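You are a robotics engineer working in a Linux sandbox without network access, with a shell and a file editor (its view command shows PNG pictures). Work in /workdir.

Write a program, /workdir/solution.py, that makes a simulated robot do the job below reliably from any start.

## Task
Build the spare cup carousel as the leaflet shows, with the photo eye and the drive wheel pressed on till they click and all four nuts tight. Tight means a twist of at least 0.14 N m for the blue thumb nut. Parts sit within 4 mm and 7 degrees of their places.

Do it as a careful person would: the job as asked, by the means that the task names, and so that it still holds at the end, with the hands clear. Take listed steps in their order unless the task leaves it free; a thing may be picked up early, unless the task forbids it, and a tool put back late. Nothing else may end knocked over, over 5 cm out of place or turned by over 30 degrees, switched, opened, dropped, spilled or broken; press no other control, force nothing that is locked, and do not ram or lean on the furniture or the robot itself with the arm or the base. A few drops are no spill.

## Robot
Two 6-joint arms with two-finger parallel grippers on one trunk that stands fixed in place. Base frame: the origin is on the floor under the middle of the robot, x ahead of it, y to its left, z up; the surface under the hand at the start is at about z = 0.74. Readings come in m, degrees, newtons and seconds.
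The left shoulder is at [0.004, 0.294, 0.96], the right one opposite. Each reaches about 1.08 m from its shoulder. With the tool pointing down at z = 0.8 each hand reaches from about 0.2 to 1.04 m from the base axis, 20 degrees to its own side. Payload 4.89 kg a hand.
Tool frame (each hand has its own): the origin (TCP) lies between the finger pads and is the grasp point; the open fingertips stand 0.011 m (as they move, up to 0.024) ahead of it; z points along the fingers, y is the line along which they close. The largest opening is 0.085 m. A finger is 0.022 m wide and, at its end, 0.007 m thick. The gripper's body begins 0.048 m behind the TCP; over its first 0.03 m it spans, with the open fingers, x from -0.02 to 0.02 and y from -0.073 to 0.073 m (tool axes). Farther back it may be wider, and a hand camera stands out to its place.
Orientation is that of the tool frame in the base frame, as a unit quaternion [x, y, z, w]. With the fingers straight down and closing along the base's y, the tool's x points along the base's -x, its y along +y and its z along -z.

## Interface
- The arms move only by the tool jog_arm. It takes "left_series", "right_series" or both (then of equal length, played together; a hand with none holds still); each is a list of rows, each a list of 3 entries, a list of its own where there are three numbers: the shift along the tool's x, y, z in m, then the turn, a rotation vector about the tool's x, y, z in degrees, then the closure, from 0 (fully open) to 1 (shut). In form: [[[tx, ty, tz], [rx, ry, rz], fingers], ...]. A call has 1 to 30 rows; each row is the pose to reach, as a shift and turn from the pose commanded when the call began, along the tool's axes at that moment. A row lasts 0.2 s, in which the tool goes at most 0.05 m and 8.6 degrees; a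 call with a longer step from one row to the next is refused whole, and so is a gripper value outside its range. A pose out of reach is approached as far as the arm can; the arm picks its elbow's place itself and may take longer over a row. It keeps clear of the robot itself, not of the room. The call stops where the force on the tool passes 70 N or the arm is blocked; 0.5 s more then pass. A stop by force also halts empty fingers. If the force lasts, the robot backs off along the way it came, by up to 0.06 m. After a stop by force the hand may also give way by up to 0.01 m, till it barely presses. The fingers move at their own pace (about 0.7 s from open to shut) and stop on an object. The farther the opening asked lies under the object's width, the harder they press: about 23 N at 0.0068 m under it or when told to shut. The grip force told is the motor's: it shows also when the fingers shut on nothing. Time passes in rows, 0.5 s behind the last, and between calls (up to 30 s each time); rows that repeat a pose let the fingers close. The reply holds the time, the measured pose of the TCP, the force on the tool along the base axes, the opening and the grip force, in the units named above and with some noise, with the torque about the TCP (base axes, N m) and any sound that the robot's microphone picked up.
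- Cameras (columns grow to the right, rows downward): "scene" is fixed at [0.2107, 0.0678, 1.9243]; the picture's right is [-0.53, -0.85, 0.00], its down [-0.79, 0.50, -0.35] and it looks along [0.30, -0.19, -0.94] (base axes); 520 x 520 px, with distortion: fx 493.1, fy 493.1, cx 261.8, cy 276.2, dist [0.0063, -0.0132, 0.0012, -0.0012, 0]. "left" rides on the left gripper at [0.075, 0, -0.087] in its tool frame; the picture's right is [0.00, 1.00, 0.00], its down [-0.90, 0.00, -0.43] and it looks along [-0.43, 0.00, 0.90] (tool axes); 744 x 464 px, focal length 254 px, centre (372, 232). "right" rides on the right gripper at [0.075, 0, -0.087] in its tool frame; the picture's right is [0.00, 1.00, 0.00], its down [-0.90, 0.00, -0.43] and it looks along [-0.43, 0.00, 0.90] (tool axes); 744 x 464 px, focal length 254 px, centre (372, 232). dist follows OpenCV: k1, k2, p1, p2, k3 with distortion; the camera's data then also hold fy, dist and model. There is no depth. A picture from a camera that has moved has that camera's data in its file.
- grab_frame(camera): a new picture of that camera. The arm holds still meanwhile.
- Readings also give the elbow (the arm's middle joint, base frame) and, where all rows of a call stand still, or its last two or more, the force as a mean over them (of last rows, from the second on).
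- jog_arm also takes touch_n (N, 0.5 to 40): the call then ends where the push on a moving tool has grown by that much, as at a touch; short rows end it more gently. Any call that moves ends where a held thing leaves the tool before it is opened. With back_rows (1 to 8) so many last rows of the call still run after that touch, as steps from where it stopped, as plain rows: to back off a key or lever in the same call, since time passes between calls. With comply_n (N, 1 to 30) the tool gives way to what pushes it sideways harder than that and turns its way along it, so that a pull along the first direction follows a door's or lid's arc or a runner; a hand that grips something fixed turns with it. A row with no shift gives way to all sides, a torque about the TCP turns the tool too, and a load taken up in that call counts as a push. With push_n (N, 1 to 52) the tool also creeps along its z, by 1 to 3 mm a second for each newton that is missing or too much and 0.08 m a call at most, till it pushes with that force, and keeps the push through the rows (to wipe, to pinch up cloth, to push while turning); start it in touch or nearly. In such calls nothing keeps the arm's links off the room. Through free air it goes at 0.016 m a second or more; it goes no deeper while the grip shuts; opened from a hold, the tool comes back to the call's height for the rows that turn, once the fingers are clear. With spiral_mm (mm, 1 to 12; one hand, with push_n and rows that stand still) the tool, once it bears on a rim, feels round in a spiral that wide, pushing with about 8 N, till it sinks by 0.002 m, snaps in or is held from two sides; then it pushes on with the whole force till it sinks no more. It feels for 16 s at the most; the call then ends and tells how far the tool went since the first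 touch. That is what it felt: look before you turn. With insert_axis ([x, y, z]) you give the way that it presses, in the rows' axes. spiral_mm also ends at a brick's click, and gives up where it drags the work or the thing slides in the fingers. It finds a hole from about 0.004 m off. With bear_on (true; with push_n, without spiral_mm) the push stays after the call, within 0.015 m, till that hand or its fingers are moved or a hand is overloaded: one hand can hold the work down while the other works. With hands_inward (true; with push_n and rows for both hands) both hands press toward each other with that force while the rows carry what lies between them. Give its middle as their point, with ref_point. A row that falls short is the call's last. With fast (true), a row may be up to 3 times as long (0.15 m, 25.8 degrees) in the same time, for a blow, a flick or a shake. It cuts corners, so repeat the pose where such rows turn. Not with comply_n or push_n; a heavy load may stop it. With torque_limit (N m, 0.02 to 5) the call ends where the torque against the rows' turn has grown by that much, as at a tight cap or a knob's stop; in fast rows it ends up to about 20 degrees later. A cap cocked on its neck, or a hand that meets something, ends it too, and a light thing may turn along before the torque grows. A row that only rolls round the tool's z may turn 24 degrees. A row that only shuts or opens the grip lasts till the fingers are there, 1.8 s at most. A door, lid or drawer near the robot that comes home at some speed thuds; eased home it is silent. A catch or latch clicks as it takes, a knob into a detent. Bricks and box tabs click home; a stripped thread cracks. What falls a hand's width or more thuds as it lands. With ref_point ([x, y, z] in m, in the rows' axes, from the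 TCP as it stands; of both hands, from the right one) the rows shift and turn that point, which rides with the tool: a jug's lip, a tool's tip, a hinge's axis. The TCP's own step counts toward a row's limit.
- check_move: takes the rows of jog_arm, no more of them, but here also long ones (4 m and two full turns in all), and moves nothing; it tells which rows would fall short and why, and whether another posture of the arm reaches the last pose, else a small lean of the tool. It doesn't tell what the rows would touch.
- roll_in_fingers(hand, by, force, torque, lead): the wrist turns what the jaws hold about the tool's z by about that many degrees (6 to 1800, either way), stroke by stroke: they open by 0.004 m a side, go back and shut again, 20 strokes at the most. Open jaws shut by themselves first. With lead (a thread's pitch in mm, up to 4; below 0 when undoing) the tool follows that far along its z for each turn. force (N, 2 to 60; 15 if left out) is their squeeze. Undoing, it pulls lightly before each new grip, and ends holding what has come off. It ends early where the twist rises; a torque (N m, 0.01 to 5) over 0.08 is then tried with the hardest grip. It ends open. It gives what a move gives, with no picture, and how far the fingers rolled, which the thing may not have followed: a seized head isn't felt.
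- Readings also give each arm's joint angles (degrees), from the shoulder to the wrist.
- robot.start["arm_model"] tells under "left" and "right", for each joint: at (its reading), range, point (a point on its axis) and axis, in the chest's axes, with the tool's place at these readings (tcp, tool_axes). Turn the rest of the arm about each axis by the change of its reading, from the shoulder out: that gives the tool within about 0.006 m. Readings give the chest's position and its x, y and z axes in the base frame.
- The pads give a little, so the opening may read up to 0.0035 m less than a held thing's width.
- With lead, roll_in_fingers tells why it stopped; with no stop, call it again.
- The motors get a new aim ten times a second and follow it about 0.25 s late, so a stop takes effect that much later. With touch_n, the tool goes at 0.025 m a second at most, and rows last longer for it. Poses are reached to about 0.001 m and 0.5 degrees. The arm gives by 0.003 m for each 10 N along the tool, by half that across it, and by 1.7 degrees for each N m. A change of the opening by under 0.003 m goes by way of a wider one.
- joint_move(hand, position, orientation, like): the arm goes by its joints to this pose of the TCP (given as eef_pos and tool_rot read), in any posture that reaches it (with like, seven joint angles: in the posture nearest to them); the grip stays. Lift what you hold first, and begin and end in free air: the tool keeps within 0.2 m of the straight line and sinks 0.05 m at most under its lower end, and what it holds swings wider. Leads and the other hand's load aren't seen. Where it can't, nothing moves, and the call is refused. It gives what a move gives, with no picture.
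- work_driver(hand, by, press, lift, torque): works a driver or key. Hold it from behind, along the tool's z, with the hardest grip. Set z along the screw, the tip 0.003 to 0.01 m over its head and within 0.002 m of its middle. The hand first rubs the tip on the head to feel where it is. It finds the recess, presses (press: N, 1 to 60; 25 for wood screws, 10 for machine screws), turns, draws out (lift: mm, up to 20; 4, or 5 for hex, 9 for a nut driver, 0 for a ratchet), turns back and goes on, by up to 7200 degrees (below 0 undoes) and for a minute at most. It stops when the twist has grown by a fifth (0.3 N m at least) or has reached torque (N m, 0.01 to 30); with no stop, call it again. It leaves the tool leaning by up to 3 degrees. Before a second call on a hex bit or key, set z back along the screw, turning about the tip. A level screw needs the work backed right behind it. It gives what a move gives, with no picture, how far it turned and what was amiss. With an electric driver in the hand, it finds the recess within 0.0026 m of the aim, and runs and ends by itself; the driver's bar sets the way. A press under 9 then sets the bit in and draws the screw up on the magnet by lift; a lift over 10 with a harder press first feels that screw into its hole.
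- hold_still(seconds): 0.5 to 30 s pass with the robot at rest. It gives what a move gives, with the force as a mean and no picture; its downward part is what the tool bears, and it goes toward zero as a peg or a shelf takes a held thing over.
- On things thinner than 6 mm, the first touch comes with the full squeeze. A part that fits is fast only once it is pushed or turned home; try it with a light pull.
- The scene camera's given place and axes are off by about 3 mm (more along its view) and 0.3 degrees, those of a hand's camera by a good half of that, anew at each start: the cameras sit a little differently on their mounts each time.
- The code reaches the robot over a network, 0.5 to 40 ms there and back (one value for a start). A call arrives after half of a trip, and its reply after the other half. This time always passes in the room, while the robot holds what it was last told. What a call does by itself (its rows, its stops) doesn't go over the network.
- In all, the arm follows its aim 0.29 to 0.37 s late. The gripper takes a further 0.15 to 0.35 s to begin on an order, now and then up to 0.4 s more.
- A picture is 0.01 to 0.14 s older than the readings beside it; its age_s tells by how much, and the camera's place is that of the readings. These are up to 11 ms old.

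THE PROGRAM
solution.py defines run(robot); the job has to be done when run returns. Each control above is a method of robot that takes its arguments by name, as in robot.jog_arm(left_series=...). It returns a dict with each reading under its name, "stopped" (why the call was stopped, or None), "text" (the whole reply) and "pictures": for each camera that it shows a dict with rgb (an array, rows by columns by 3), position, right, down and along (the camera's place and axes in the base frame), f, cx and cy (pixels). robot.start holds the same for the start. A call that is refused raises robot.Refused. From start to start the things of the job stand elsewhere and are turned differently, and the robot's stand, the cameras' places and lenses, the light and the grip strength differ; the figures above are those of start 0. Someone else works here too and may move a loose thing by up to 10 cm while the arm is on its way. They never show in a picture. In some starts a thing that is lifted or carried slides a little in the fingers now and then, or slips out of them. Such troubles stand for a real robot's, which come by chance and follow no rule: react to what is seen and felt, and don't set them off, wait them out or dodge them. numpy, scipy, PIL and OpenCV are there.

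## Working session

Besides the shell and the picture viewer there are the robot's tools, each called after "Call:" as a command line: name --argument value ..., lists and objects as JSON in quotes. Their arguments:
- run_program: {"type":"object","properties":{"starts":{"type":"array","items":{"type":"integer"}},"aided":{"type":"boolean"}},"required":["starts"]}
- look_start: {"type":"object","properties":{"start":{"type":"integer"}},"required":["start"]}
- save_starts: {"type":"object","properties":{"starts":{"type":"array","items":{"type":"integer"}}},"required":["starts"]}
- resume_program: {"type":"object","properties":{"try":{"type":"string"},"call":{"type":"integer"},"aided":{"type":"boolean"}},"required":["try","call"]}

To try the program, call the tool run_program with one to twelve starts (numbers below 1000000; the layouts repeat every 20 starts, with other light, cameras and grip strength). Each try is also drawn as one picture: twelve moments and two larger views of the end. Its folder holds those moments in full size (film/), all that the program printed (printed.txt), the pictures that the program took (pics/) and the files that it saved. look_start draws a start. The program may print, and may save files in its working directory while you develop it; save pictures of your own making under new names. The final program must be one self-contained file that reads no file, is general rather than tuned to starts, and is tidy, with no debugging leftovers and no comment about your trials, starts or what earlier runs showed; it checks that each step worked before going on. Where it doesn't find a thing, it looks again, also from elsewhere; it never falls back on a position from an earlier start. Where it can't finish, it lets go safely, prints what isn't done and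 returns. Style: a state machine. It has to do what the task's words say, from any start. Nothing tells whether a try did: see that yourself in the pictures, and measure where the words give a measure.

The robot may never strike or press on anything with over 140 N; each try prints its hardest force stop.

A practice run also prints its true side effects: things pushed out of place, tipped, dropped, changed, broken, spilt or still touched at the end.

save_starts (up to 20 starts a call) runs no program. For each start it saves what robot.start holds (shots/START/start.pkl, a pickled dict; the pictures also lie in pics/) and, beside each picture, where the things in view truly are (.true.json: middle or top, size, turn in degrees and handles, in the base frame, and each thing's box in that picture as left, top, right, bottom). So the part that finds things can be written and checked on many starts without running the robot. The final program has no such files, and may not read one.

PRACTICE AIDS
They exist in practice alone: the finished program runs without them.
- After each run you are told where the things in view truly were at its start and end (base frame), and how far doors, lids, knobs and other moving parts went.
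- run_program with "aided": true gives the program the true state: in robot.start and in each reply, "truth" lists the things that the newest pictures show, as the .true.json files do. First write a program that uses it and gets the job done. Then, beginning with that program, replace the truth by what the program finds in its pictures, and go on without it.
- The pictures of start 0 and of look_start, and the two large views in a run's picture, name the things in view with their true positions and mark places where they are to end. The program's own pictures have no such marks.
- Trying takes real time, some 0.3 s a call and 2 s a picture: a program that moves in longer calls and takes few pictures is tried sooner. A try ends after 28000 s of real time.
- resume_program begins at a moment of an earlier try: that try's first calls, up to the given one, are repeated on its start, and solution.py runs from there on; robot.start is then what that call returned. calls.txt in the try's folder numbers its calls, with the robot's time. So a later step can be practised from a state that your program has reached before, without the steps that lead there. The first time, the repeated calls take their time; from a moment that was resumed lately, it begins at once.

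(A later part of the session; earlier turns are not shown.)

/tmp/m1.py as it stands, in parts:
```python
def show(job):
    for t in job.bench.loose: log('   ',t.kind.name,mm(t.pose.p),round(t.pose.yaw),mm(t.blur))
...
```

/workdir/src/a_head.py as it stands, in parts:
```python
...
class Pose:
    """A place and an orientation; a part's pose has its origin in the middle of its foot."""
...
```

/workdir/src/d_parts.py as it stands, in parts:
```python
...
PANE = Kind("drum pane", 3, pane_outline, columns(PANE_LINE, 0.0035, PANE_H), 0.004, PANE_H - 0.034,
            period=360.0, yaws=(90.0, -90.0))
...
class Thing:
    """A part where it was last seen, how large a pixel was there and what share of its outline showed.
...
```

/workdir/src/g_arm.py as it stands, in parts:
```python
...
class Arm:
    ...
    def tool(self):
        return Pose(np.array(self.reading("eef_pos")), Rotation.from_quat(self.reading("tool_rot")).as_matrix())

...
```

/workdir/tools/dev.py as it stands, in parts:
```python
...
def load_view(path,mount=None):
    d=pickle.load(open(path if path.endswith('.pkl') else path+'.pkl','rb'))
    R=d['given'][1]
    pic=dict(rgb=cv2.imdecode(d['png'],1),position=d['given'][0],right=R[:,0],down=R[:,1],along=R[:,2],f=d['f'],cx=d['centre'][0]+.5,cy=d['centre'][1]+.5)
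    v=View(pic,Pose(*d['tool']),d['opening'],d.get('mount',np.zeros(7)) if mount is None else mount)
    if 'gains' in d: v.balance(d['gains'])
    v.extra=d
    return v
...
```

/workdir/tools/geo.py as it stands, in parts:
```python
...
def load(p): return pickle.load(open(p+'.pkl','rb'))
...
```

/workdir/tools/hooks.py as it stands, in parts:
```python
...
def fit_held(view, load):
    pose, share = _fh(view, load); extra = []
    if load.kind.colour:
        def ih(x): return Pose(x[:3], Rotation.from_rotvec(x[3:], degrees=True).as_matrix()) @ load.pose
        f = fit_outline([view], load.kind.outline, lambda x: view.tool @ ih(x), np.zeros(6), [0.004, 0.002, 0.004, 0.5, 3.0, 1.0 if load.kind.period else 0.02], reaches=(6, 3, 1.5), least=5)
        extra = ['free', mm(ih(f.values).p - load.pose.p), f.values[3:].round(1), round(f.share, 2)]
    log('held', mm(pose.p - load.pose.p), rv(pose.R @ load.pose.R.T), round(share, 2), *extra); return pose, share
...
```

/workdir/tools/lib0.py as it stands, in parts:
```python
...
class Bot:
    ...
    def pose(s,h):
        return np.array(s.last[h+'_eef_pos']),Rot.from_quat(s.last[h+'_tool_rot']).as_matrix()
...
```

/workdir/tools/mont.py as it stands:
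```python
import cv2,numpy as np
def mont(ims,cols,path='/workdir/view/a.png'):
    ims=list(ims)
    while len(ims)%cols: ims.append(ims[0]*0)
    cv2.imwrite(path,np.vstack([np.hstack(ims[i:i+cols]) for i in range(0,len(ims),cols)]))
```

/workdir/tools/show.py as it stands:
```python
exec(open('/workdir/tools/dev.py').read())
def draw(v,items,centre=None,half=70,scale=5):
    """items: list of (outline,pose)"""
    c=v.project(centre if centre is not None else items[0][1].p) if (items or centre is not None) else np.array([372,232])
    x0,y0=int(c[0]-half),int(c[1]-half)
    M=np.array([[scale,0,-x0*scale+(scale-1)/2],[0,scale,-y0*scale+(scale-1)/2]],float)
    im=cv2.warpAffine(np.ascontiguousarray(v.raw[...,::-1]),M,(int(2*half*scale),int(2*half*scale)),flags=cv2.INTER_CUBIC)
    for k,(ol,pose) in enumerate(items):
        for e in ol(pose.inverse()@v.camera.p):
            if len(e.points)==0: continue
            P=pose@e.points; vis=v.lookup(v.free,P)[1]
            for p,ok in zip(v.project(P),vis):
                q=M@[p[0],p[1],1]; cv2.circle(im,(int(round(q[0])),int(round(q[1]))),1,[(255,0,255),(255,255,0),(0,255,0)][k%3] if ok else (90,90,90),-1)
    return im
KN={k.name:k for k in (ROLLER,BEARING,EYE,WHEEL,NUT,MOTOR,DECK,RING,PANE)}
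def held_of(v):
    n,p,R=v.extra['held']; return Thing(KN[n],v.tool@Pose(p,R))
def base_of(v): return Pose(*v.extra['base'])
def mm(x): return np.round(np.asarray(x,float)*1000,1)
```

```bash
cd /workdir; sed -n '/DROP/,$p' runs/026_start158/log.txt | cut -c1-210 | awk '/-- choose drum pane/{p=1} {if(!p && $1 ~ /^#/) next; print}' | head -150
```

```text
DROP hub ring [734.3 100.6 825.3] r 84.7
FAIL the hub ring slipped out of the fingers
-- recover hub ring 15
-- choose hub ring 15 wall 27940
-- search hub ring 15
missing [] []
-- choose hub ring 15 wall 27945
-- inspect hub ring 15
lies [734.6  99.8 820.2] 0.0  -68 0.93 True
-- choose hub ring 15 wall 27964
plan left tilt 0 cost 0.55 from [734.5  99.9 814.2] lean 1 FINAL
-- approach hub ring 15
-- grasp hub ring 15
-- carry hub ring 15
-- aim hub ring 15
held [ 1.4 -0.7  0.2] [ 0.1 -0.1  0.7] 0.97
deck [-0.1 -0.8  0. ] yaw -0.6 0.48
touch [0.5 0.6 8. ] [-0.1 -0.1  0. ]
-- insert hub ring 15
-- release hub ring 15
above 8.0
-- check hub ring 15
deck [0.6 0.4 0. ] yaw -0.8 0.62
seen [ 0.8 -0.   0. ] -0.5 0.89
-- choose drum pane 16 wall 27998
plan right tilt 0 cost 3.65 from [ 796.2 -187.1  745. ] lean 0 STOPOVER [757.5  62.7 795. ]
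-- approach drum pane 16
  #178 363s jog_ l n21  p[ 400.7  520.5 1048.9] F[-0.4 -0.1  0.3] T[ 0.01  0.   -0.01] w56.7 g0 
  #179 365s jog_ r n2  p[ 401.1 -517.9 1051.3] F[0.  0.1 1.3] T[-0.04  0.01  0.02] w16.2 g0 
  #180 370s jog_ r n22  p[ 794.9 -187.3  948.5] F[-0.7  0.  -0.4] T[ 0.02 -0.03  0.01] w16.2 g0 
  #181 PIC right
-- grasp drum pane 16
  #182 371s jog_ r n2  p[ 795.9 -188.7  934.7] F[ 0.2  0.4 -1. ] T[-0.02 -0.01 -0.01] w16.2 g0 
  #183 374s jog_ r n8 {'touch_n': 5} p[ 794.6 -188.2  894.4] F[ 0.2 -0.1 -0.3] T[ 0.   -0.01  0.  ] w16.2 g0 
  #184 375s jog_ r n2  p[ 794.  -189.3  894.5] F[ 0.2  0.7 -0.4] T[ 0.04 -0.02 -0.01] w16.2 g0 
  #185 376s jog_ r n2  p[ 794.1 -189.1  894.7] F[ 0.9 -0.7  1.4] T[-0.02 -0.02 -0.01] w4.9 g24 
-- carry drum pane 16
  #186 383s jog_ r n27  p[757.8  63.  972.4] F[ 0.   0.5 -1.4] T[-0.02  0.01 -0.03] w4.9 g25 
-- aim drum pane 16
  #187 PIC right
held [ 0.6 -0.   1.8] [ 0.2  0.5 -0.6] 0.79
deck [-1.   0.8  0. ] yaw -0.6 0.82
-- dip drum pane 16
predip [ 1.  -0.1 26. ] [ 0.2  0.2 -0.5] deck -0.6
  #188 386s jog_ r n4  p[745.9  56.2 973.3] F[-0.3 -0.6 -0.7] T[-0.01  0.02 -0.02] w4.9 g25 
  #189 387s jog_ r n2  p[745.1  56.4 974.5] F[-0.1 -0.4 -0.2] T[-0.02 -0.03 -0.01] w4.9 g24 
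  #190 389s jog_ r n8 {'touch_n': 2.5} p[744.4  56.1 962.8] F[ 0.4 -0.8 -0.5] T[-0.03  0.02 -0.01] w4.9 g25 
  #191 390s jog_ r n4  p[738.8  53.5 964.1] F[ 0.6  0.4 -0.7] T[-0.04 -0.04  0.01] w4.9 g25 
  #192 393s jog_ r n11 {'touch_n': 7} p[752.1  60.6 945.1] F[-0.3 -0.8 -0.2] T[-0.01  0.   -0.03] w4.9 g24 
dipped insert [-2.1 -1.  -1.3] [-0.1  0.3 -0.5]
-- insert drum pane 16
-- release drum pane 16
above -1.3
  #193 395s jog_ r n2  p[752.2  60.6 945.1] F[-0.2 -0.3 -0.1] T[0.01 0.   0.02] w16.3 g0 
  #194 397s jog_ r n6  p[752.4  61.7 999.7] F[-0.2  0.6  0.8] T[ 0.02  0.02 -0.01] w16.3 g0 
-- choose drum pane 16 wall 28047
-- turn_deck drum pane 16
  #195 398s jog_ r n2  p[752.3  61.8 999.8] F[-0.1  0.  -0.4] T[0.01 0.06 0.01] w0.0 g21 
  #196 402s jog_ r n14  p[604.2 176.6 847. ] F[ 0.4 -1.1 -0.5] T[0.01 0.04 0.  ] w0.0 g22 
  #197 405s jog_ r n11 {'touch_n': 3} p[604.1 178.3 818.9] F[0.6 0.  0.8] T[ 0.   -0.01  0.02] w0.0 g17 stopped in row 11 (right hand): TOUCH
  #198 407s jog_ r n10 {'push_n': 6} p[604.1 178.4 818.8] F[-1.5 -0.9  6.3] T[ 0.02  0.05 -0.02] w0.0 g17 
  #199 409s jog_ r n7 {'push_n': 6} p[604.7 171.9 818.6] F[-2.   1.3  6.8] T[ 0.02  0.04 -0.02] w0.0 g18 
  #200 412s jog_ r n7  p[604.6 171.4 820.9] F[-0.5 -0.1 -0.4] T[ 0.01  0.01 -0.01] w0.0 g22 
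  #201 413s jog_ r n6  p[604.9 170.5 876.4] F[-0.3 -1.1  1.1] T[ 0.02  0.01 -0.01] w0.0 g22 
  #202 415s jog_ r n2  p[605.  170.5 876.4] F[-0.4 -0.3  0.3] T[0.   0.04 0.01] w85.2 g0 
  #203 PIC right
deck [-0.6  0.6  0. ] yaw 1.6 0.77
-- choose drum pane 16 wall 28107
plan left tilt 0 cost 1.69 from [760.5  66.9 795. ] lean 0 FINAL
-- approach drum pane 16
  #204 422s jog_ r n29  p[ 399.9 -519.  1053.3] F[0.  0.6 0.1] T[-0.01  0.02  0.04] w85.2 g0 
  #205 424s jog_ l n2  p[ 400.8  520.4 1048.9] F[-0.6  0.6 -0.5] T[-0.01  0.03  0.03] w16.6 g0 
  #206 430s jog_ l n26  p[761.   67.2 998.5] F[ 0.6 -0.5 -1.1] T[-0.01  0.01 -0.03] w16.6 g0 
  #207 PIC left
-- grasp drum pane 16
  #208 431s jog_ l n2  p[761.9  65.9 983.8] F[-0.2  0.6  0. ] T[ 0.   -0.02  0.06] w16.6 g0 
  #209 434s jog_ l n8 {'touch_n': 5} p[761.3  66.5 944.3] F[ 1.   0.4 -0.5] T[-0.02 -0.01 -0.03] w16.6 g0 
  #210 435s jog_ l n2  p[760.8  65.7 945.5] F[-1.1 -0.1 -0.1] T[0.   0.   0.02] w16.6 g0 
  #211 436s jog_ l n2  p[760.8  65.8 945.5] F[ 0.2  0.9 -0.4] T[ 0.01  0.03 -0.03] w5.0 g25 
-- carry drum pane 16
  #212 443s jog_ l n24  p[756.  286.2 971.5] F[-0.4  0.9 -1.1] T[-0.01  0.06 -0.01] w5.0 g25 
-- aim drum pane 16
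  #213 PIC left
held [0.3 0.3 0.6] [-0.1  0.4 -0. ] 0.78
deck [ 0.6 -1.2  0. ] yaw 1.7 0.77
-- dip drum pane 16
predip [ 0.4  1.1 25.4] [-0.2  0.5  0. ] deck 1.7
  #214 445s jog_ l n4  p[765.3 279.1 974. ] F[-0.1 -0.7 -0.9] T[ 0.03 -0.03  0.04] w5.0 g25 
  #215 446s jog_ l n2  p[767.3 279.4 973.3] F[ 0.   0.6 -0.7] T[ 0.01 -0.02 -0.02] w5.0 g25 
  #216 448s jog_ l n7 {'touch_n': 2.5} p[766.1 280.7 963.8] F[-0.5 -0.1 -0.7] T[-0.05  0.07 -0.07] w5.0 g25 
  #217 450s jog_ l n4  p[772.8 276.4 963. ] F[-0.3  0.8 -1.3] T[ 0.03  0.14 -0.02] w5.0 g25 
  #218 453s jog_ l n11 {'touch_n': 7} p[759.3 282.8 945.5] F[-0.4 -0.2 -0.4] T[ 0.01 -0.01 -0.01] w5.0 g25 
dipped insert [ 1.2 -1.7 -0.6] [-0.2  0.1 -0.4]
-- insert drum pane 16
-- release drum pane 16
above -0.6
  #219 454s jog_ l n2  p[759.5 282.7 945.4] F[-0.2 -0.3  0.3] T[-0.01  0.    0.  ] w16.3 g0 
  #220 456s jog_ l n6  p[759.  283.  999.6] F[-0.8 -0.3 -0.1] T[-0.02  0.03  0.02] w16.3 g0 
-- check drum pane 16
  #221 PIC left
deck [ 1.8 -0.3  0. ] yaw -0.9 0.75
seen [-2.   0.1  0. ] 0.5 0.66
-- choose drum pane 17 wall 28172
plan right tilt 0 cost 3.98 from [ 794.6 -223.7  745. ] lean 0 STOPOVER [758.2  62.5 795. ]
-- approach drum pane 17
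  #222 461s jog_ l n19  p[ 400.8  518.9 1048.3] F[-0.1 -0.1 -0.8] T[-0.02 -0.01  0.  ] w16.3 g0 
  #223 463s jog_ r n2  p[ 400.3 -519.2 1053. ] F[-0.1 -0.1  0.4] T[ 0.05 -0.03  0.  ] w16.3 g0 
  #224 468s jog_ r n21  p[ 794.8 -224.   949. ] F[-0.2  0.4 -0.4] T[ 0.04  0.02 -0.01] w16.3 g0 
  #225 PIC right
-- grasp drum pane 17
  #226 469s jog_ r n2  p[ 794.5 -225.7  933.5] F[ 0.3  0.3 -0.2] T[ 0.01 -0.03  0.03] w16.3 g0 
  #227 470s jog_ r n2  p[ 794.9 -224.6  934.6] F[ 0.3 -0.2 -0.3] T[-0.01  0.    0.01] w16.3 g0 
  #228 473s jog_ r n8 {'touch_n': 5} p[ 794.  -224.9  895.6] F[-0.1  0.5  0.9] T[-0.03  0.02  0.01] w16.3 g0 
  #229 474s jog_ r n2  p[ 793.9 -225.   895.7] F[0.1 0.5 0.7] T[-0.02 -0.03 -0.06] w5.0 g24 
-- carry drum pane 17
  #230 482s jog_ r n30  p[758.7  62.3 972.1] F[-0.5  0.1 -1.7] T[ 0.02 -0.02 -0.02] w5.0 g24 
-- aim drum pane 17
  #231 PIC right
held [ 7.3  0.2 -0.1] [-0.1  0.1  2.5] 0.7
deck [-1.8  1.   0. ] yaw -0.6 0.78
-- dip drum pane 17
predip [-4.8 -4.4 26.6] [0.2 0.1 2.4] deck -0.6
  #232 484s jog_ r n3  p[751.7  59.2 973.7] F[ 0.1  0.2 -1.3] T[-0.04  0.02  0.03] w5.0 g25 
  #233 485s jog_ r n2  p[751.2  60.6 974.3] F[ 0.5  0.7 -1.2] T[-0.04  0.05 -0.01] w5.0 g24 
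  #234 488s jog_ r n8 {'touch_n': 2.5} p[752.3  60.2 963.1] F[ 0.7  0.  -0.5] T[ 0.02 -0.04 -0.03] w5.0 g25 
  #235 489s jog_ r n4  p[744.8  57.7 963.3] F[ 0.  -0.6  0.9] T[-0.03  0.    0.  ] w5.0 g24 
  #236 491s jog_ r n11 {'touch_n': 7} p[748.5  58.6 957.9] F[-0.6  0.1  0.7] T[-0.01 -0.03  0.08] w5.0 g25 stopped in row 7 (right hand): TOUCH
dipped insert [ 1.  -0.4 12.4] [ 2.3 -4.7 -0.4]
-- insert drum pane 17
  #237 494s jog_ r n10 {'push_n': 6} p[748.1  58.3 957.5] F[-1.7 -1.1  4. ] T[ 0.05 -0.08  0.1 ] w5.0 g25 
-- try_again drum pane 17
above 12.0
  #238 495s jog_ r n4  p[760.5  64.7 968.1] F[ 0.6  0.3 -0.6] T[-0.02 -0.01 -0.01] w5.0 g25 
-- aim drum pane 17
  #239 PIC right
held [-0.7  0.3 -0. ] [-0.1 -0.7  0.1] 0.69
deck [0.4 0.4 0. ] yaw 0.4 0.81
-- dip drum pane 17
predip [-4.1 -3.1 22.6] [ 0.  -0.5  2.6] deck 0.4
  #240 497s jog_ r n3  p[755.6  62.  974.9] F[ 0.7 -0.3 -0.5] T[-0.02 -0.04  0.01] w5.0 g25 
  #241 498s jog_ r n2  p[755.5  62.1 974.7] F[ 0.2  0.5 -0.8] T[0.   0.03 0.01] w5.0 g24 
  #242 501s jog_ r n8 {'touch_n': 2.5} p[754.9  62.7 962.8] F[ 1.  -1.1 -1.1] T[-0.17 -0.07  0.04] w5.0 g24 
  #243 502s jog_ r n4  p[747.4  59.5 962.8] F[-0.4 -0.9 -0.6] T[-0.16 -0.08 -0.02] w5.0 g25 
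  #244 504s jog_ r n11 {'touch_n': 7} p[751.9  60.7 958.2] F[ 0.  -0.1 -0.1] T[ 0.02 -0.03  0.07] w5.0 g24 stopped in row 7 (right hand): TOUCH
dipped insert [-0.3 -0.4 12.6] [ 2.2 -4.2 -0.4]
-- insert drum pane 17
  #245 507s jog_ r n10 {'push_n': 6} p[751.8  60.2 957.4] F[-1.3 -1.7  4.7] T[ 0.02 -0.05  0.13] w5.0 g25 
-- try_again drum pane 17
above 11.9
  #246 508s jog_ r n4  p[763.6  67.  968.8] F[-0.4 -0.2 -0.6] T[0.01 0.   0.  ] w5.0 g25 
```

```bash
cd /workdir; grep -n -B6 -A14 "FAIL the ball roller" runs/026_start151/log.txt | cut -c1-200; sed -n '/DROP/,$p' runs/026_start151/log.txt | cut -c1-200 | grep -v "^  #" | head -120
```

```text
112--- approach ball roller 10
113-  #55 115s jog_ r n2  p[487.  272.8 836.3] F[-0.8  0.1  0.3] T[ 0.03 -0.01  0.03] w42.3 g0 
114-  #56 119s jog_ r n19  p[ 404.  -143.3  826. ] F[ 0.3 -0.1  0.2] T[-0.01  0.01 -0.01] w42.3 g0 
115-  #57 PIC right
116-  #58 122s jog_ r n12  p[ 406.1 -142.7  849. ] F[0.1 0.  0.6] T[-0.01  0.01  0.02] w42.3 g0 
117-  #59 PIC right
118:FAIL the ball roller is no longer where it was
119--- recover ball roller 10
120-  #60 124s jog_ r n2  p[ 406.1 -142.6  849. ] F[ 0.   0.3 -0.2] T[ 0.01  0.02 -0.02] w42.3 g0 
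121-  #61 125s jog_ r n5  p[ 407.1 -143.2  889. ] F[-0.5  0.1  0.2] T[ 0.01 -0.02  0.03] w42.3 g0 
122--- choose ball roller 10 wall 27713
123-plan right tilt 0 cost 0.66 from [442.  -95.4 740. ] lean 0 FINAL
124--- approach ball roller 10
125-  #62 126s jog_ r n2  p[ 407.1 -143.2  889. ] F[0.1 0.7 0.2] T[ 0.03  0.03 -0.02] w42.3 g0 
126-  #63 131s jog_ r n20  p[442.2 -94.1 824.2] F[-0.3 -0.2  0.3] T[0.   0.   0.01] w42.3 g0 
127-  #64 PIC right
128--- grasp ball roller 10
129-  #65 132s jog_ r n2  p[441.4 -98.  809.1] F[0.1 1.7 0.3] T[0.03 0.   0.  ] w42.3 g0 
130-  #66 133s jog_ r n2  p[441.7 -97.  809. ] F[-0.3  0.   0.5] T[-0.01 -0.03 -0.02] w42.3 g0 
131-  #67 135s jog_ r n6 {'touch_n': 5} p[441.6 -97.3 781.9] F[-0.3 -0.1  0.4] T[0.01 0.01 0.02] w42.3 g0 
132-  #68 137s jog_ r n2  p[441.6 -97.3 782. ] F[-0.5 -0.4  1.1] T[ 0.    0.03 -0.03] w23.6 g30 
DROP deck [545.6 299.3 821. ] r 126.4
FAIL the deck slipped out of the fingers
-- recover deck 14
-- choose deck 14 wall 27902
-- search deck 14
missing [] []
-- choose deck 14 wall 27906
-- inspect deck 14
lies [547.2 301.1 780.8] 0.0  52 0.71 True
-- choose deck 14 wall 27925
plan left tilt -4 cost 0.79 from [544.2 297.3 763.2] lean 15 FINAL
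-- approach deck 14
-- grasp deck 14
-- carry deck 14
-- aim deck 14
deck [-0.2  0.2  0. ] yaw 0.7 0.47
held [0.4 0.3 0.3] [ 0.1 -0.  -0.3] 0.74
touch [1.8 0.7 0.5] [-0.1  0.1 -0.3]
-- insert deck 14
-- release deck 14
above 0.5
-- check deck 14
deck [1.5 0.4 0. ] yaw -0.6 0.84
seen [-0.  0.  0.] -0.0 0.83
-- choose hub ring 15 wall 27963
plan left tilt 0 cost 0.55 from [667. -47. 740.] lean 0 FINAL
-- approach hub ring 15
-- grasp hub ring 15
-- carry hub ring 15
-- aim hub ring 15
held [ 0.5  0.3 -0.5] [0.2 0.  0.5] 0.97
deck [-0.7 -0.2  0. ] yaw -0.8 0.63
touch [0.5 0.5 9.6] [-0.2 -0.3  0.1]
-- insert hub ring 15
-- release hub ring 15
above 9.6
-- check hub ring 15
deck [0.2 0.1 0. ] yaw -0.8 0.73
seen [0.3 0.3 0. ] -0.6 0.93
-- choose drum pane 16 wall 27999
plan left tilt 0 cost 3.77 from [ 645.8 -188.9  745. ] lean 0 FINAL
-- approach drum pane 16
-- grasp drum pane 16
-- carry drum pane 16
-- aim drum pane 16
held [ 0.1  0.7 -0. ] [-0.  -0.1  0.7] 0.84
deck [ 0.  -0.1  0. ] yaw -0.7 0.82
-- dip drum pane 16
predip [ 1.5  0.8 26.7] [-0.  -0.1  0.8] deck -0.7
dipped insert [ 1.5 -1.1 -0.2] [-0.3  0.1 -0.8]
-- insert drum pane 16
-- release drum pane 16
above -0.2
-- check drum pane 16
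deck [-0.4 -0.7  0. ] yaw -2.8 0.84
seen [-0.4  0.6  0. ] -0.1 0.75
-- choose drum pane 17 wall 28071
-- turn_deck drum pane 17
deck [0.2 0.4 0. ] yaw 0.4 0.71
-- choose drum pane 17 wall 28135
plan left tilt 0 cost 3.43 from [ 643.7 -224.9  745. ] lean 0 FINAL
-- approach drum pane 17
-- grasp drum pane 17
-- carry drum pane 17
-- aim drum pane 17
held [-0.  -0.8 -2.6] [ 0.1 -0.1 -0.8] 0.95
deck [0.5 0.  0. ] yaw 0.5 0.85
-- dip drum pane 17
predip [ 1.  -0.2 32. ] [ 0.1 -0.1 -0.8] deck 0.5
dipped insert [ 0.6 -1.4  2.2] [ 0.1 -0.4 -0.5]
-- insert drum pane 17
-- release drum pane 17
above 2.2
-- check drum pane 17
deck [-0.3 -0.6  0. ] yaw -1.1 0.84
seen [-0.2 -0.7  0. ] -0.1 0.82
-- choose drum pane 18 wall 28201
plan right tilt 0 cost 1.23 from [ 646. -261.  745.] lean 0 FINAL
-- approach drum pane 18
-- grasp drum pane 18
-- carry drum pane 18
-- aim drum pane 18
held [ 1.  -1.8  1.7] [0.1 0.1 0.2] 0.82
deck [-0.1 -1.6  0. ] yaw -1.1 0.85
-- dip drum pane 18
predip [ 0.8 -0.  24.2] [ 0.1 -0.1  0.2] deck -1.1
dipped insert [-1.  -1.3 -1. ] [-0.3  0.1 -0.5]
-- insert drum pane 18
-- release drum pane 18
above -1.0
-- check drum pane 18
deck [-1.   0.4  0. ] yaw -2.8 0.87
seen [ 0.1 -0.4  0. ] -0.1 0.65
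-- choose  19 wall 28255
-- turn_deck  19
deck [-0.9 -0.1  0. ] yaw 1.4 0.73
-- choose  19 wall 28310
-- turn_deck  19
deck [-0.2  0.3  0. ] yaw -1.0 0.72
-- choose  19 wall 28360
-- finish  19 wall 28360
```

```bash
cd /workdir; sed -n '/#246 /,$p' runs/026_start158/log.txt | cut -c1-170 | grep -v "^  #.*jog_" | head -120; ls runs/026_start158 | head -80 | tr '\n' ' '
```

```text
-- aim drum pane 17
  #247 PIC right
held [-0.5  0.2 -0.8] [-0.3 -0.5  0.3] 0.66
deck [-0.1  0.7  0. ] yaw 1.4 0.78
-- dip drum pane 17
predip [-4.1 -3.1 24.2] [-0.2 -1.1  2.9] deck 1.4
dipped insert [-0.6 -2.  12.9] [ 2.4 -4.8 -0.1]
-- insert drum pane 17
-- try_again drum pane 17
above 12.1
-- aim drum pane 17
  #254 PIC right
held [-4.   0.1 -1.5] [ 0.  -1.4 -0.4] 0.7
deck [0.1 0.2 0. ] yaw 2.5 0.79
-- dip drum pane 17
predip [-2.8 -2.6 24. ] [-0.3 -2.5  2.5] deck 2.5
dipped insert [-1.3 -0.5 15.2] [ 2.9 -4.7 -0.4]
-- insert drum pane 17
-- try_again drum pane 17
above 14.8
-- aim drum pane 17
  #262 PIC right
held [-0.  -0.   0.3] [-0.  -0.4  0.5] 0.72
deck [-0.7  0.4  0. ] yaw 1.3 0.8
-- dip drum pane 17
predip [ 0.3 -0.  21.4] [-0.3 -2.9  3. ] deck 1.3
dipped insert [ 0.7 -1.8 14.2] [ 2.7 -4.8 -0.4]
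-- insert drum pane 17
-- try_again drum pane 17
above 13.7
-- aim drum pane 17
  #270 PIC right
held [-4.  -0.1  0.7] [-0.1 -0.3 -1.4] 0.7
deck [ 0.6 -0.5  0. ] yaw 2.9 0.81
-- dip drum pane 17
predip [-3.7 -1.4 21.8] [-0.4 -3.2  1.6] deck 2.9
dipped try_again [ 2.4  2.8 24.5] [ 3.2 -4.7  1.6]
-- try_again drum pane 17
above 24.5
-- aim drum pane 17
  #274 PIC right
held [-0.4  0.2 -0.2] [0.  0.1 0.1] 0.7
deck [-0.1  0.3  0. ] yaw 2.8 0.8
-- dip drum pane 17
predip [ 2.   1.5 26.2] [-0.4 -3.1  1.7] deck 2.8
dipped try_again [ 2.4  0.2 18.1] [ 3.4 -5.1  1.6]
-- try_again drum pane 17
above 18.1
-- aim drum pane 17
  #279 PIC right
held [-0.5  0.1  0. ] [ 0.  -0.2 -0.2] 0.71
deck [ 0.2 -0.7  0. ] yaw 2.9 0.82
-- dip drum pane 17
predip [ 0.1  0.3 27.6] [-0.3 -3.3  1.6] deck 2.9
dipped insert [-2.2  0.4  2.2] [ 0.1 -0.1 -0.4]
-- insert drum pane 17
-- release drum pane 17
above 2.1
-- choose drum pane 17 wall 28417
plan left tilt 0 cost 1.54 from [761.1  66.8 795. ] lean 0 FINAL
-- approach drum pane 17
  #292 PIC left
-- grasp drum pane 17
-- carry drum pane 17
-- aim drum pane 17
  #299 PIC left
held [ 0.2 -0.3 -0.4] [ 0.3 -0.1 -0.8] 0.86
deck [ 1.  -0.4  0. ] yaw 3.0 0.68
-- dip drum pane 17
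predip [ 0.1 -3.9 26.8] [ 0.  -0.4 -0.6] deck 3.0
dipped insert [-0.5 -1.8  0.6] [-0.1 -0.  -0.5]
-- insert drum pane 17
-- release drum pane 17
above 0.6
-- check drum pane 17
  #307 PIC left
deck [-0.1 -0.8  0. ] yaw 1.6 0.74
seen [-0.  -0.4  0. ] -0.3 0.73
-- choose drum pane 18 wall 28483
plan right tilt 0 cost 1.23 from [ 797.5 -259.7  745. ] lean 0 FINAL
-- approach drum pane 18
  #311 PIC right
-- grasp drum pane 18
-- carry drum pane 18
-- aim drum pane 18
  #317 PIC right
held [ 0.5  0.  -0.4] [-0.   0.2 -0.8] 0.83
deck [-1.1  0.5  0. ] yaw 1.8 0.79
-- dip drum pane 18
predip [ 0.2 -0.1 26.8] [-0.   0.3 -0.7] deck 1.8
dipped insert [-1.9 -1.   0.3] [-0.2  0.1 -0.6]
-- insert drum pane 18
-- release drum pane 18
above 0.3
-- check drum pane 18
  #325 PIC right
deck [-1.4  0.5  0. ] yaw 0.3 0.8
seen [ 0.2 -0.5  0. ] -0.1 0.64
-- choose  19 wall 28549
-- finish  19 wall 28549
calls.txt film film.png log.txt pics printed.txt solution.py state_023_choose.bin state_038_choose.bin state_052_choose.bin state_067_choose.bin state_081_choose.bin state_106_choose.bin state_125_choose.bin state_140_choose.bin state_151_recover.bin state_152_choose.bin state_155_choose.bin state_162_choose.bin state_170_aim.bin state_177_choose.bin state_186_aim.bin state_194_choose.bin state_203_choose.bin state_212_aim.bin state_221_choose.bin state_230_aim.bin state_287_choose.bin state_298_aim.bin state_307_choose.bin state_316_aim.bin state_325_choose.bin state_325_finish.bin v004.pkl v006.pkl v008.pkl v010.pkl v014.pkl v017.pkl v019.pkl v021.pkl v023.pkl v027.pkl v032.pkl v038.pkl v041.pkl v046.pkl v052.pkl v055.pkl v062.pkl v067.pkl v070.pkl v075.pkl v081.pkl v084.pkl v092.pkl v098.pkl v106.pkl v110.pkl v118.pkl v125.pkl v129.pkl v135.pkl v140.pkl v143.pkl v155.pkl v158.pkl v160.pkl v162.pkl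 v165.pkl v171.pkl v177.pkl v181.pkl v187.pkl v203.pkl v207.pkl v213.pkl v221.pkl v225.pkl v231.pkl 
```

```bash
cd /workdir; cat tools/dev.py; cat > /tmp/a27.py <<'E'
exec(open('/workdir/tools/show.py').read())
d='runs/026_start158/'
ims=[]
for n in (231,187):
    v=load_view(d+f'v{n}.pkl') if 'load_view' in globals() else None
    nm,p,R=v.extra['held']; load=Thing(PANE,Pose(p,R)); pose,sh=fit_held(v,load); print(n,mm(pose.p-load.pose.p),sh)
    ims.append(draw(v,[(whole_pane,v.tool@load.pose),(whole_pane,v.tool@pose)],centre=v.tool@[0,0,0.02],half=230,scale=2))
mont(ims,2)
E
```

```text
import sys,glob,pickle,json,time,os
src=''.join(open(f).read() for f in sorted(glob.glob('/workdir/src/[a-y]_*.py')))
exec(compile(src,'lib','exec'))
sys.path.insert(0,'/workdir/tools')
from mont import mont
def start_views(s):
    d=pickle.load(open(f'/workdir/shots/{s}/start.pkl','rb'))
    return [View(d['pictures'][h],Pose(np.array(d[h+'_eef_pos']),Rotation.from_quat(d[h+'_tool_rot']).as_matrix()),d[h+'_grip_width'],np.zeros(7)) for h in HANDS]
def truth(s):
    T={}
    for c in ['scene','left','right']:
        for t in json.load(open(f'/workdir/shots/{s}/pics/000_{c}.true.json'))['things']: T[(t['name'],tuple(t['centre']))]=t
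    return list(T.values())
def true_base(s):
    T=[t for t in truth(s) if 'pane' in t['name']]
    return np.array([T[0]['centre'][0]-0.1,max(t['centre'][1] for t in T)+0.356,0])
def load_view(path,mount=None):
    d=pickle.load(open(path if path.endswith('.pkl') else path+'.pkl','rb'))
    R=d['given'][1]
    pic=dict(rgb=cv2.imdecode(d['png'],1),position=d['given'][0],right=R[:,0],down=R[:,1],along=R[:,2],f=d['f'],cx=d['centre'][0]+.5,cy=d['centre'][1]+.5)
    v=View(pic,Pose(*d['tool']),d['opening'],d.get('mount',np.zeros(7)) if mount is None else mount)
    if 'gains' in d: v.balance(d['gains'])
    v.extra=d
    return v
def last(n=1): return sorted(glob.glob('/workdir/runs/*'))[-n]
```

```bash
cd /workdir; python3 /tmp/a27.py
```

```text
231 [ 7.2  0.2 -0.1] 0.7181818181818181
187 [ 0.6 -0.   1.8] 0.7946428571428571
```

View /workdir/view/a.png

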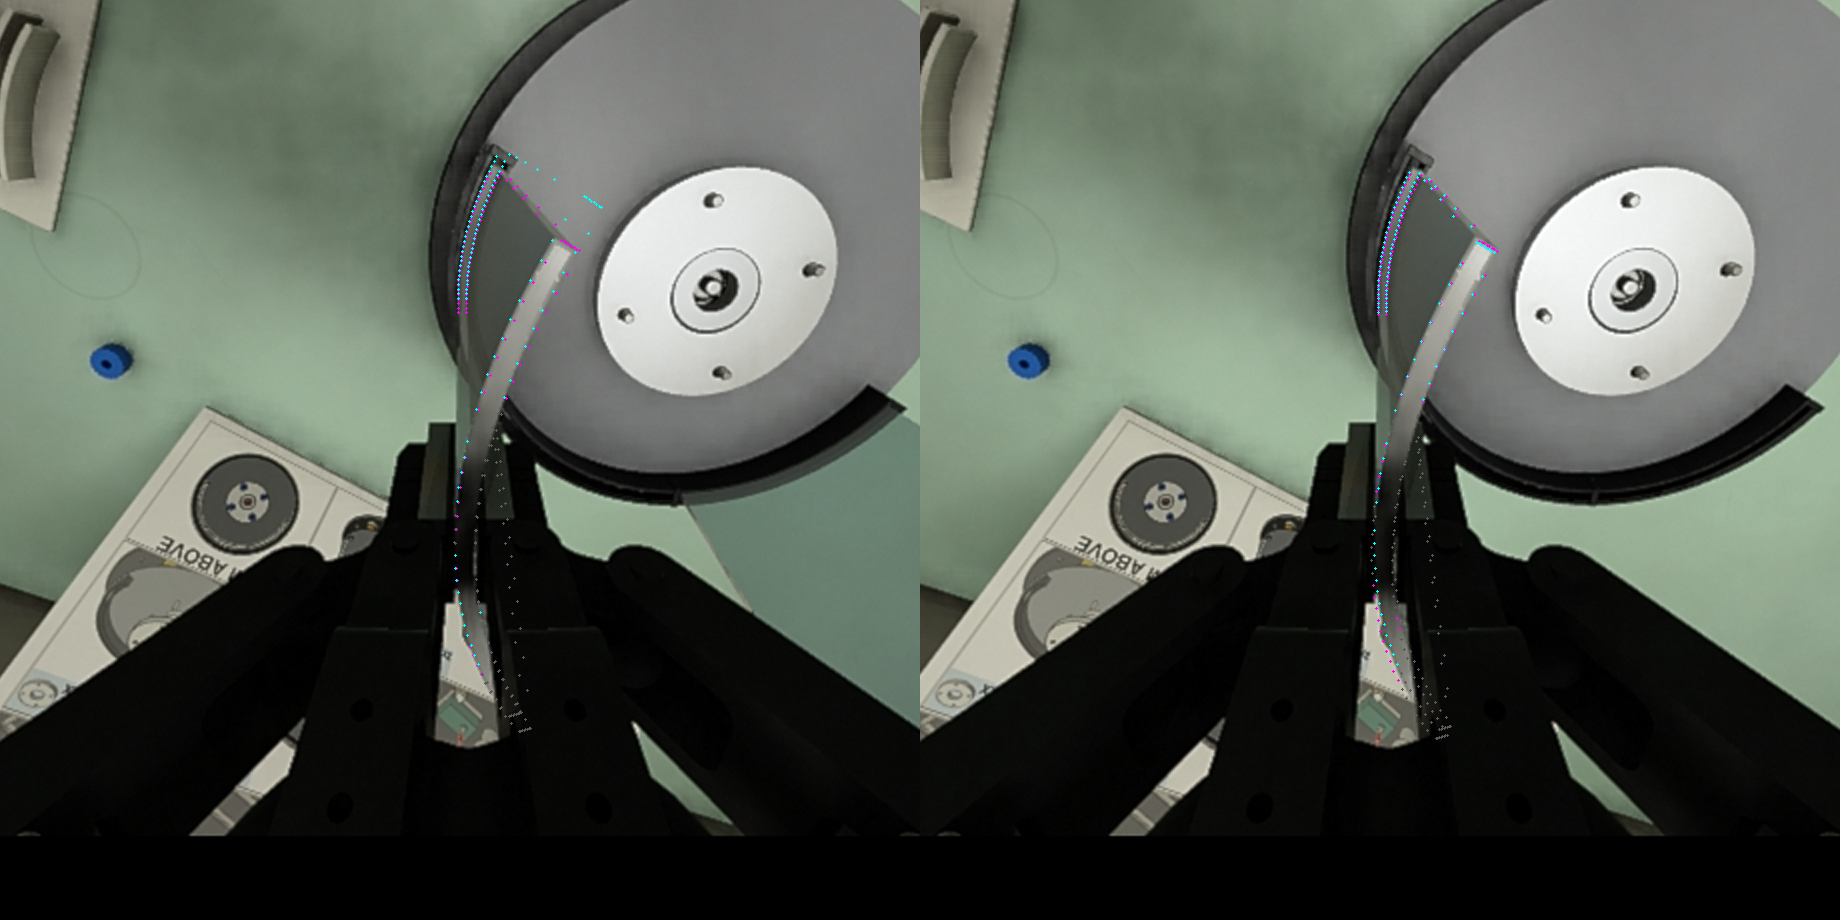

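```bash
cd /workdir; sed -n '/^class View/,$p' src/b_view.py; sed -n 103,140p src/d_parts.py
```

```text
class View:
    """A hand camera's picture, with the error of the camera's mount taken out."""

    def __init__(self, picture, tool, opening, mount):
        self.raw = picture["rgb"]
        self.rgb = self.raw.astype(np.float32)
        self.given = Pose(np.array(picture["position"], float),
                          np.array([picture["right"], picture["down"], picture["along"]], float).T)
        self.given_f = picture["f"]
        self.centre = np.array([picture["cx"], picture["cy"]]) - 0.5
        self.tool = tool
        self.opening = opening
        self.channels = {}
        self.set_mount(mount)
        self.free = self.clear_of_fingers()

    def set_mount(self, mount):
        self.camera = self.given @ Pose(mount[:3], Rotation.from_rotvec(mount[3:6]).as_matrix())
        self.f = self.given_f * (1 + mount[6])

    def project(self, points):
        local = (np.asarray(points) - self.camera.p) @ self.camera.R
        return self.centre + self.f * local[..., :2] / np.maximum(local[..., 2:], 1e-3)

    def ground(self, pixels, z):
        """The points at height z that the pixels show."""
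        xy = (np.asarray(pixels, float) - self.centre) / self.f
        rays = np.concatenate([xy, np.ones_like(xy[..., :1])], -1) @ self.camera.R.T
        return self.camera.p + rays * (z - self.camera.p[2]) / np.minimum(rays[..., 2:], -1e-3)

    def pixel_size(self, point):
        return float((point - self.camera.p) @ self.camera.R[:, 2] / self.f)

    def hull_mask(self, *outlines):
        """The picture's pixels that lie within the hull of one of the groups of pixels."""
        mask = np.zeros(self.raw.shape[:2], np.uint8)
        for pixels in outlines:
            corners = np.round(np.clip(pixels, -4000, 4000)).astype(np.int32)
            cv2.fillConvexPoly(mask, cv2.convexHull(corners), 1)
        return mask > 0

    def clear_of_fingers(self):
        half, tip = self.opening / 2, tip_reach(self.opening)
        rows, columns = self.raw.shape[:2]
        outlines = [np.array([[0, 0.85], [1, 0.85], [0, 1], [1, 1]]) * [columns, rows]]
        for side in (-1, 1):
            pad = box_corners((-0.011, 0.0105), (side * (half + 0.0003), side * (half + 0.007)),
                              (tip - 0.038, tip))
            back = box_corners((0.009,), (side * (half + 0.013),), (tip - 0.038, tip - 0.012))
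            knuckle = box_corners((0.0, 0.0135), (side * (half + 0.002), side * (half + 0.021)),
                                  (tip - 0.055, tip - 0.038))
            pad, back, knuckle = (self.project(self.tool @ box) for box in (pad, back, knuckle))
            inner = knuckle[np.argmin(side * knuckle[:, 0]), 0]
            outer = columns / 2 + side * (0.47 * columns + 1500 * half)
            outlines += [np.vstack([pad, back]),
                         np.vstack([knuckle, [[inner, rows], [outer, rows], [outer, 0.89 * rows]]])]
        return cv2.dilate(self.hull_mask(*outlines).astype(np.uint8), np.ones((5, 5))) == 0

    def balance(self, gains):
        self.gains = gains
        self.rgb = self.raw.astype(np.float32) * gains.astype(np.float32)
        self.channels = {}

    def channel(self, name):
        if name not in self.channels:
            self.channels[name] = self.rgb @ np.array(CHANNELS[name], np.float32)
        return self.channels[name]

    def lookup(self, image, points):
        """The image's values at the points, and which of the points are in plain view."""
        pixels = np.round(np.clip(self.project(points), -1, 5000)).astype(int)
        rows, columns = self.free.shape
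        u, v = np.clip(pixels[..., 0], 0, columns - 1), np.clip(pixels[..., 1], 0, rows - 1)
        return image[v, u], self.free[v, u] & (u == pixels[..., 0]) & (v == pixels[..., 1])

    def from_above(self, image, xs, ys, z):
        """The image laid out on a level grid, and where the grid is in plain view."""
        grid = np.stack(np.broadcast_arrays(xs[:, None], ys[None, :], z), -1)
        pixels = np.clip(self.project(grid), -9, 5000).astype(np.float32)
        laid = cv2.remap(image, pixels, None, cv2.INTER_LINEAR)
        return laid, cv2.remap(self.free.astype(np.uint8), pixels, None, cv2.INTER_NEAREST) > 0

    def across(self, edge):
        """The pixels of an outline, and the directions in the picture that lead out across it."""
        pixels = self.project(edge.points)
        along = unit(self.project(edge.points + 1e-4 * edge.tangents) - pixels)
        normals = along[:, ::-1] * [1, -1]
        outward = self.project(edge.points + 1e-4 * edge.normals) - pixels
        return pixels, normals * np.where((normals * outward).sum(1) < 0, -1, 1)[:, None]

    def sample(self, channel, pixels):
        return map_coordinates(self.channel(channel), [pixels[..., 1], pixels[..., 0]], order=1, mode="nearest")

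    def support(self, outline, pose, shifts=NO_SHIFT):
        """How many points of an outline lie on an edge in the picture, less those that don't, for each small shift."""
        total, offsets = 0.0, (self.project(pose.p + shifts) - self.project(pose.p))[:, None]
        for edge in outline_at(outline, pose, self.camera.p):
            pixels, normals = self.across(edge)
            inside, outside = (self.sample(edge.channel, pixels + offsets + side * normals) for side in (-1, 1))
            fall = inside - outside
            fall = fall * edge.sign if edge.sign else np.abs(fall)
            total += (np.tanh(fall / 15) - 0.25) @ self.lookup(self.free, edge.points)[1]
        return total

    def trace(self, edge, reach, least):
        """Looks across an expected outline for the real one: found, visible, pixels, normals."""
        pixels, normals = self.across(edge)
        steps = np.arange(-reach - 1, reach + 1.01, 0.25)
        values = self.sample(edge.channel, pixels[:, None] + steps[None, :, None] * normals[:, None])
        fall = gaussian_filter1d(values[:, :-4] - values[:, 4:], 1.5, axis=1)
        fall = fall * edge.sign if edge.sign else np.abs(fall)
        peak = fall[:, 1:-1].argmax(1) + 1
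        before, top, after = (fall[np.arange(len(peak)), peak + k] for k in (-1, 0, 1))
        fine = np.clip(0.5 * (before - after) / np.minimum(before - 2 * top + after, -1e-6), -1, 1)
        offsets = steps[2:-2][peak] + 0.25 * fine
        visible = self.lookup(self.free, edge.points)[1]
        found = visible & (top > least) & (top >= before) & (top >= after)
        return found, visible, pixels + offsets[:, None] * normals, normals


def arc(centre, radius, count, channel, sign, start=0.0, end=360.0):
    """A level circle, or a piece of it, as an outline."""
    angles = start + (np.arange(count) + 0.5) * (end - start) / count
    return Edge(np.asarray(centre, float) + radius * heading(angles), heading(angles + 90),
                heading(angles), channel, sign)


def segment(a, b, normal, count, channel, sign):
    a, b = np.array(a, float), np.array(b, float)
    shares = (np.arange(count)[:, None] + 1.0) / (count + 1)
    return Edge(a + shares * (b - a), np.tile(unit(b - a), (count, 1)),
                np.tile(np.asarray(normal, float), (count, 1)), channel, sign)


def only(edge, keep):
    return Edge(edge.points[keep], edge.tangents[keep], edge.normals[keep], edge.channel, edge.sign)


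def facing(edge, eye):
    """How far the eye stands outside the wall under each point of an outline."""
    return ((eye - edge.points) * edge.normals).sum(1)


def placed(edge, pose):
    return Edge(pose @ edge.points, edge.tangents @ pose.R.T, edge.normals @ pose.R.T,
                edge.channel, edge.sign)


def outline_at(outline, pose, eye):
    """The outline of something that has this pose within a larger thing."""
    return [placed(edge, pose) for edge in outline(pose.inverse() @ eye)]


def bevelled(edge, rise):
    """The outline with its normals leaning up (rise 1) or down (rise -1)."""
    return edge._replace(normals=edge.normals + rise * UP)


def cylinder_outline(eye, radius, low, high, channel, count=48, sign=1):
    """The silhouette of a cylinder round the z axis."""
    edges = []
    for z, rise in ((low, -1), (high, 1)):
        rim = arc([0, 0, z], radius, count, channel, sign)
        cap_seen = rise * (eye[2] - z) > 0
        rim = only(rim, (facing(rim, eye) > 0) != cap_seen)
        edges.append(rim if cap_seen else bevelled(rim, rise))
    distance = np.hypot(eye[0], eye[1])
    if distance > 1.5 * radius:
        for side in (-1, 1):
            out = heading(bearing_of(eye) + side * np.degrees(np.arccos(radius / distance)))
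            edges.append(segment(radius * out + UP * low, radius * out + UP * high, out,
                                 max(3, int((high - low) / 0.002)), channel, sign))
    return edges


def beside(edge, eye, radius, low, high):
    """The part of an outline that is seen neither before nor behind a cylinder round the z axis."""
    rays = edge.points - eye
    ends = np.sort((np.array([[low], [high]]) - eye[2]) / (rays[:, 2] + 1e-12), axis=0)
    nearest = np.clip(-(rays[:, :2] @ eye[:2]) / (rays[:, :2] ** 2).sum(1), *ends)
    return only(edge, np.linalg.norm(eye[:2] + nearest[:, None] * rays[:, :2], axis=1) > radius)


def likeliest(views, outline, poses, shifts=NO_SHIFT):
    """The pose that the pictures support best, shifted as they support it best."""
    scores = np.array([sum(view.support(outline, pose, shifts) for view in views) for pose in poses])
    i, j = np.unravel_index(scores.argmax(), scores.shape)
    return poses[i].shifted(shifts[j])


Fit = namedtuple("Fit", "values share")


def fit_outline(views, outline, pose_of, start, spread, reaches=(4, 2.5, 1.5), least=8, adjust=None):
    """Moves a model till its outline lies on the edges in the pictures.

    outline(eye) gives the model's edges as seen from a point in the model's own frame, and
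    pose_of(values) the model's pose.  spread tells how far each value may be from its start.
    adjust(values) may change the views.  The result tells what share of the outline fits.
    """
    start, spread = np.array(start, float), np.array(spread, float)
    values, share = start, 0.0
    for reach in reaches:
        pose, marks, expected = pose_of(values), [], 0
        for view in views:
            parts = []
            for edge in outline(pose.inverse() @ view.camera.p):
                if len(edge.points):
                    found, visible, pixels, normals = view.trace(placed(edge, pose), reach, least)
                    parts.append((edge.points[found], pixels[found], normals[found]))
                    expected += visible.sum()
            marks.append([np.concatenate(column) for column in zip(*parts)])
        if sum(len(points) for points, _, _ in marks) < 8:
            return Fit(values, 0.0)

        def misses(scaled):
            trial = start + scaled * spread
            if adjust:
                adjust(trial)
            moved = pose_of(trial)
            return np.concatenate([((view.project(moved @ points) - pixels) * normals).sum(1)
                                   for view, (points, pixels, normals) in zip(views, marks)])

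        def costs(scaled, width=0.2 + 0.15 * reach):
            errors = misses(scaled) / width
            return np.concatenate([width * np.sign(errors) * np.sqrt(np.log1p(errors ** 2)), 0.4 * scaled])

        scaled = least_squares(costs, (values - start) / spread, max_nfev=30, ftol=1e-5).x
        share = float((np.abs(misses(scaled)) < 0.9).sum() / max(expected, 1))
        values = start + scaled * spread
    return Fit(values, share)


def fit_flat(views, outline, guess, turnable=False, **options):
    """The pose of a thing that rests at a known height, and the share that fits."""
    def pose_of(values):
        return Pose(guess.p + [values[0], values[1], 0], turn("z", values[2] * turnable) @ guess.R)

    fit = fit_outline(views, outline, pose_of, [0, 0, 0], [0.02, 0.02, 20], **options)
    return pose_of(fit.values), fit.share
def pane_top(eye):
    """A pane's origin is under its middle, and its x points out of its convex side."""
    return [arc([-PANE_R, 0, PANE_H], PANE_R + side * PANE_HALF_T, 36, "pale", side,
                1 - PANE_HALF_ARC, PANE_HALF_ARC - 1) for side in (-1, 1)]


def pane_ends(eye):
    """An end shows as a pale upright strip, or else as the end of the pale top."""
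    edges = []
    for end in (-1, 1):
        radial, out = heading(end * PANE_HALF_ARC), heading(end * (PANE_HALF_ARC + 90))
        middle = PANE_R * (radial - heading(0.0))
        inner, outer = middle - PANE_HALF_T * radial, middle + PANE_HALF_T * radial
        facing_eye, count = (eye - middle) @ out, int(np.clip(apart(eye, middle) / 0.004, 2, 14))
        if facing_eye > 0:
            edges += [segment(corner + UP * 0.02, corner + UP * PANE_H, corner - middle, count, "pale", 1)
                      for corner in (inner, outer)]
        else:
            corner = outer if (eye - middle) @ radial > 0 else inner
            edges.append(segment(corner + UP * 0.02, corner + UP * PANE_H, out, count, "grey", 0))
        if facing_eye < 0.04:
            edges.append(segment(inner + UP * PANE_H, outer + UP * PANE_H, out, 8, "pale", 1))
    return edges


def pane_outline(eye):
    return pane_top(eye) + pane_ends(eye)


def pane_foot(eye):
    """The foot shows through the pane as a pale band, on the side toward the eye."""
    ends = np.sign(eye[1]) * np.array([-3.0, PANE_HALF_ARC - 1])
    return [arc([-PANE_R, 0, 0], PANE_R + side * PANE_HALF_T, 30, "grey", side, *ends) for side in (-1, 1)]


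def whole_pane(eye):
    return pane_outline(eye) + pane_foot(eye)
```

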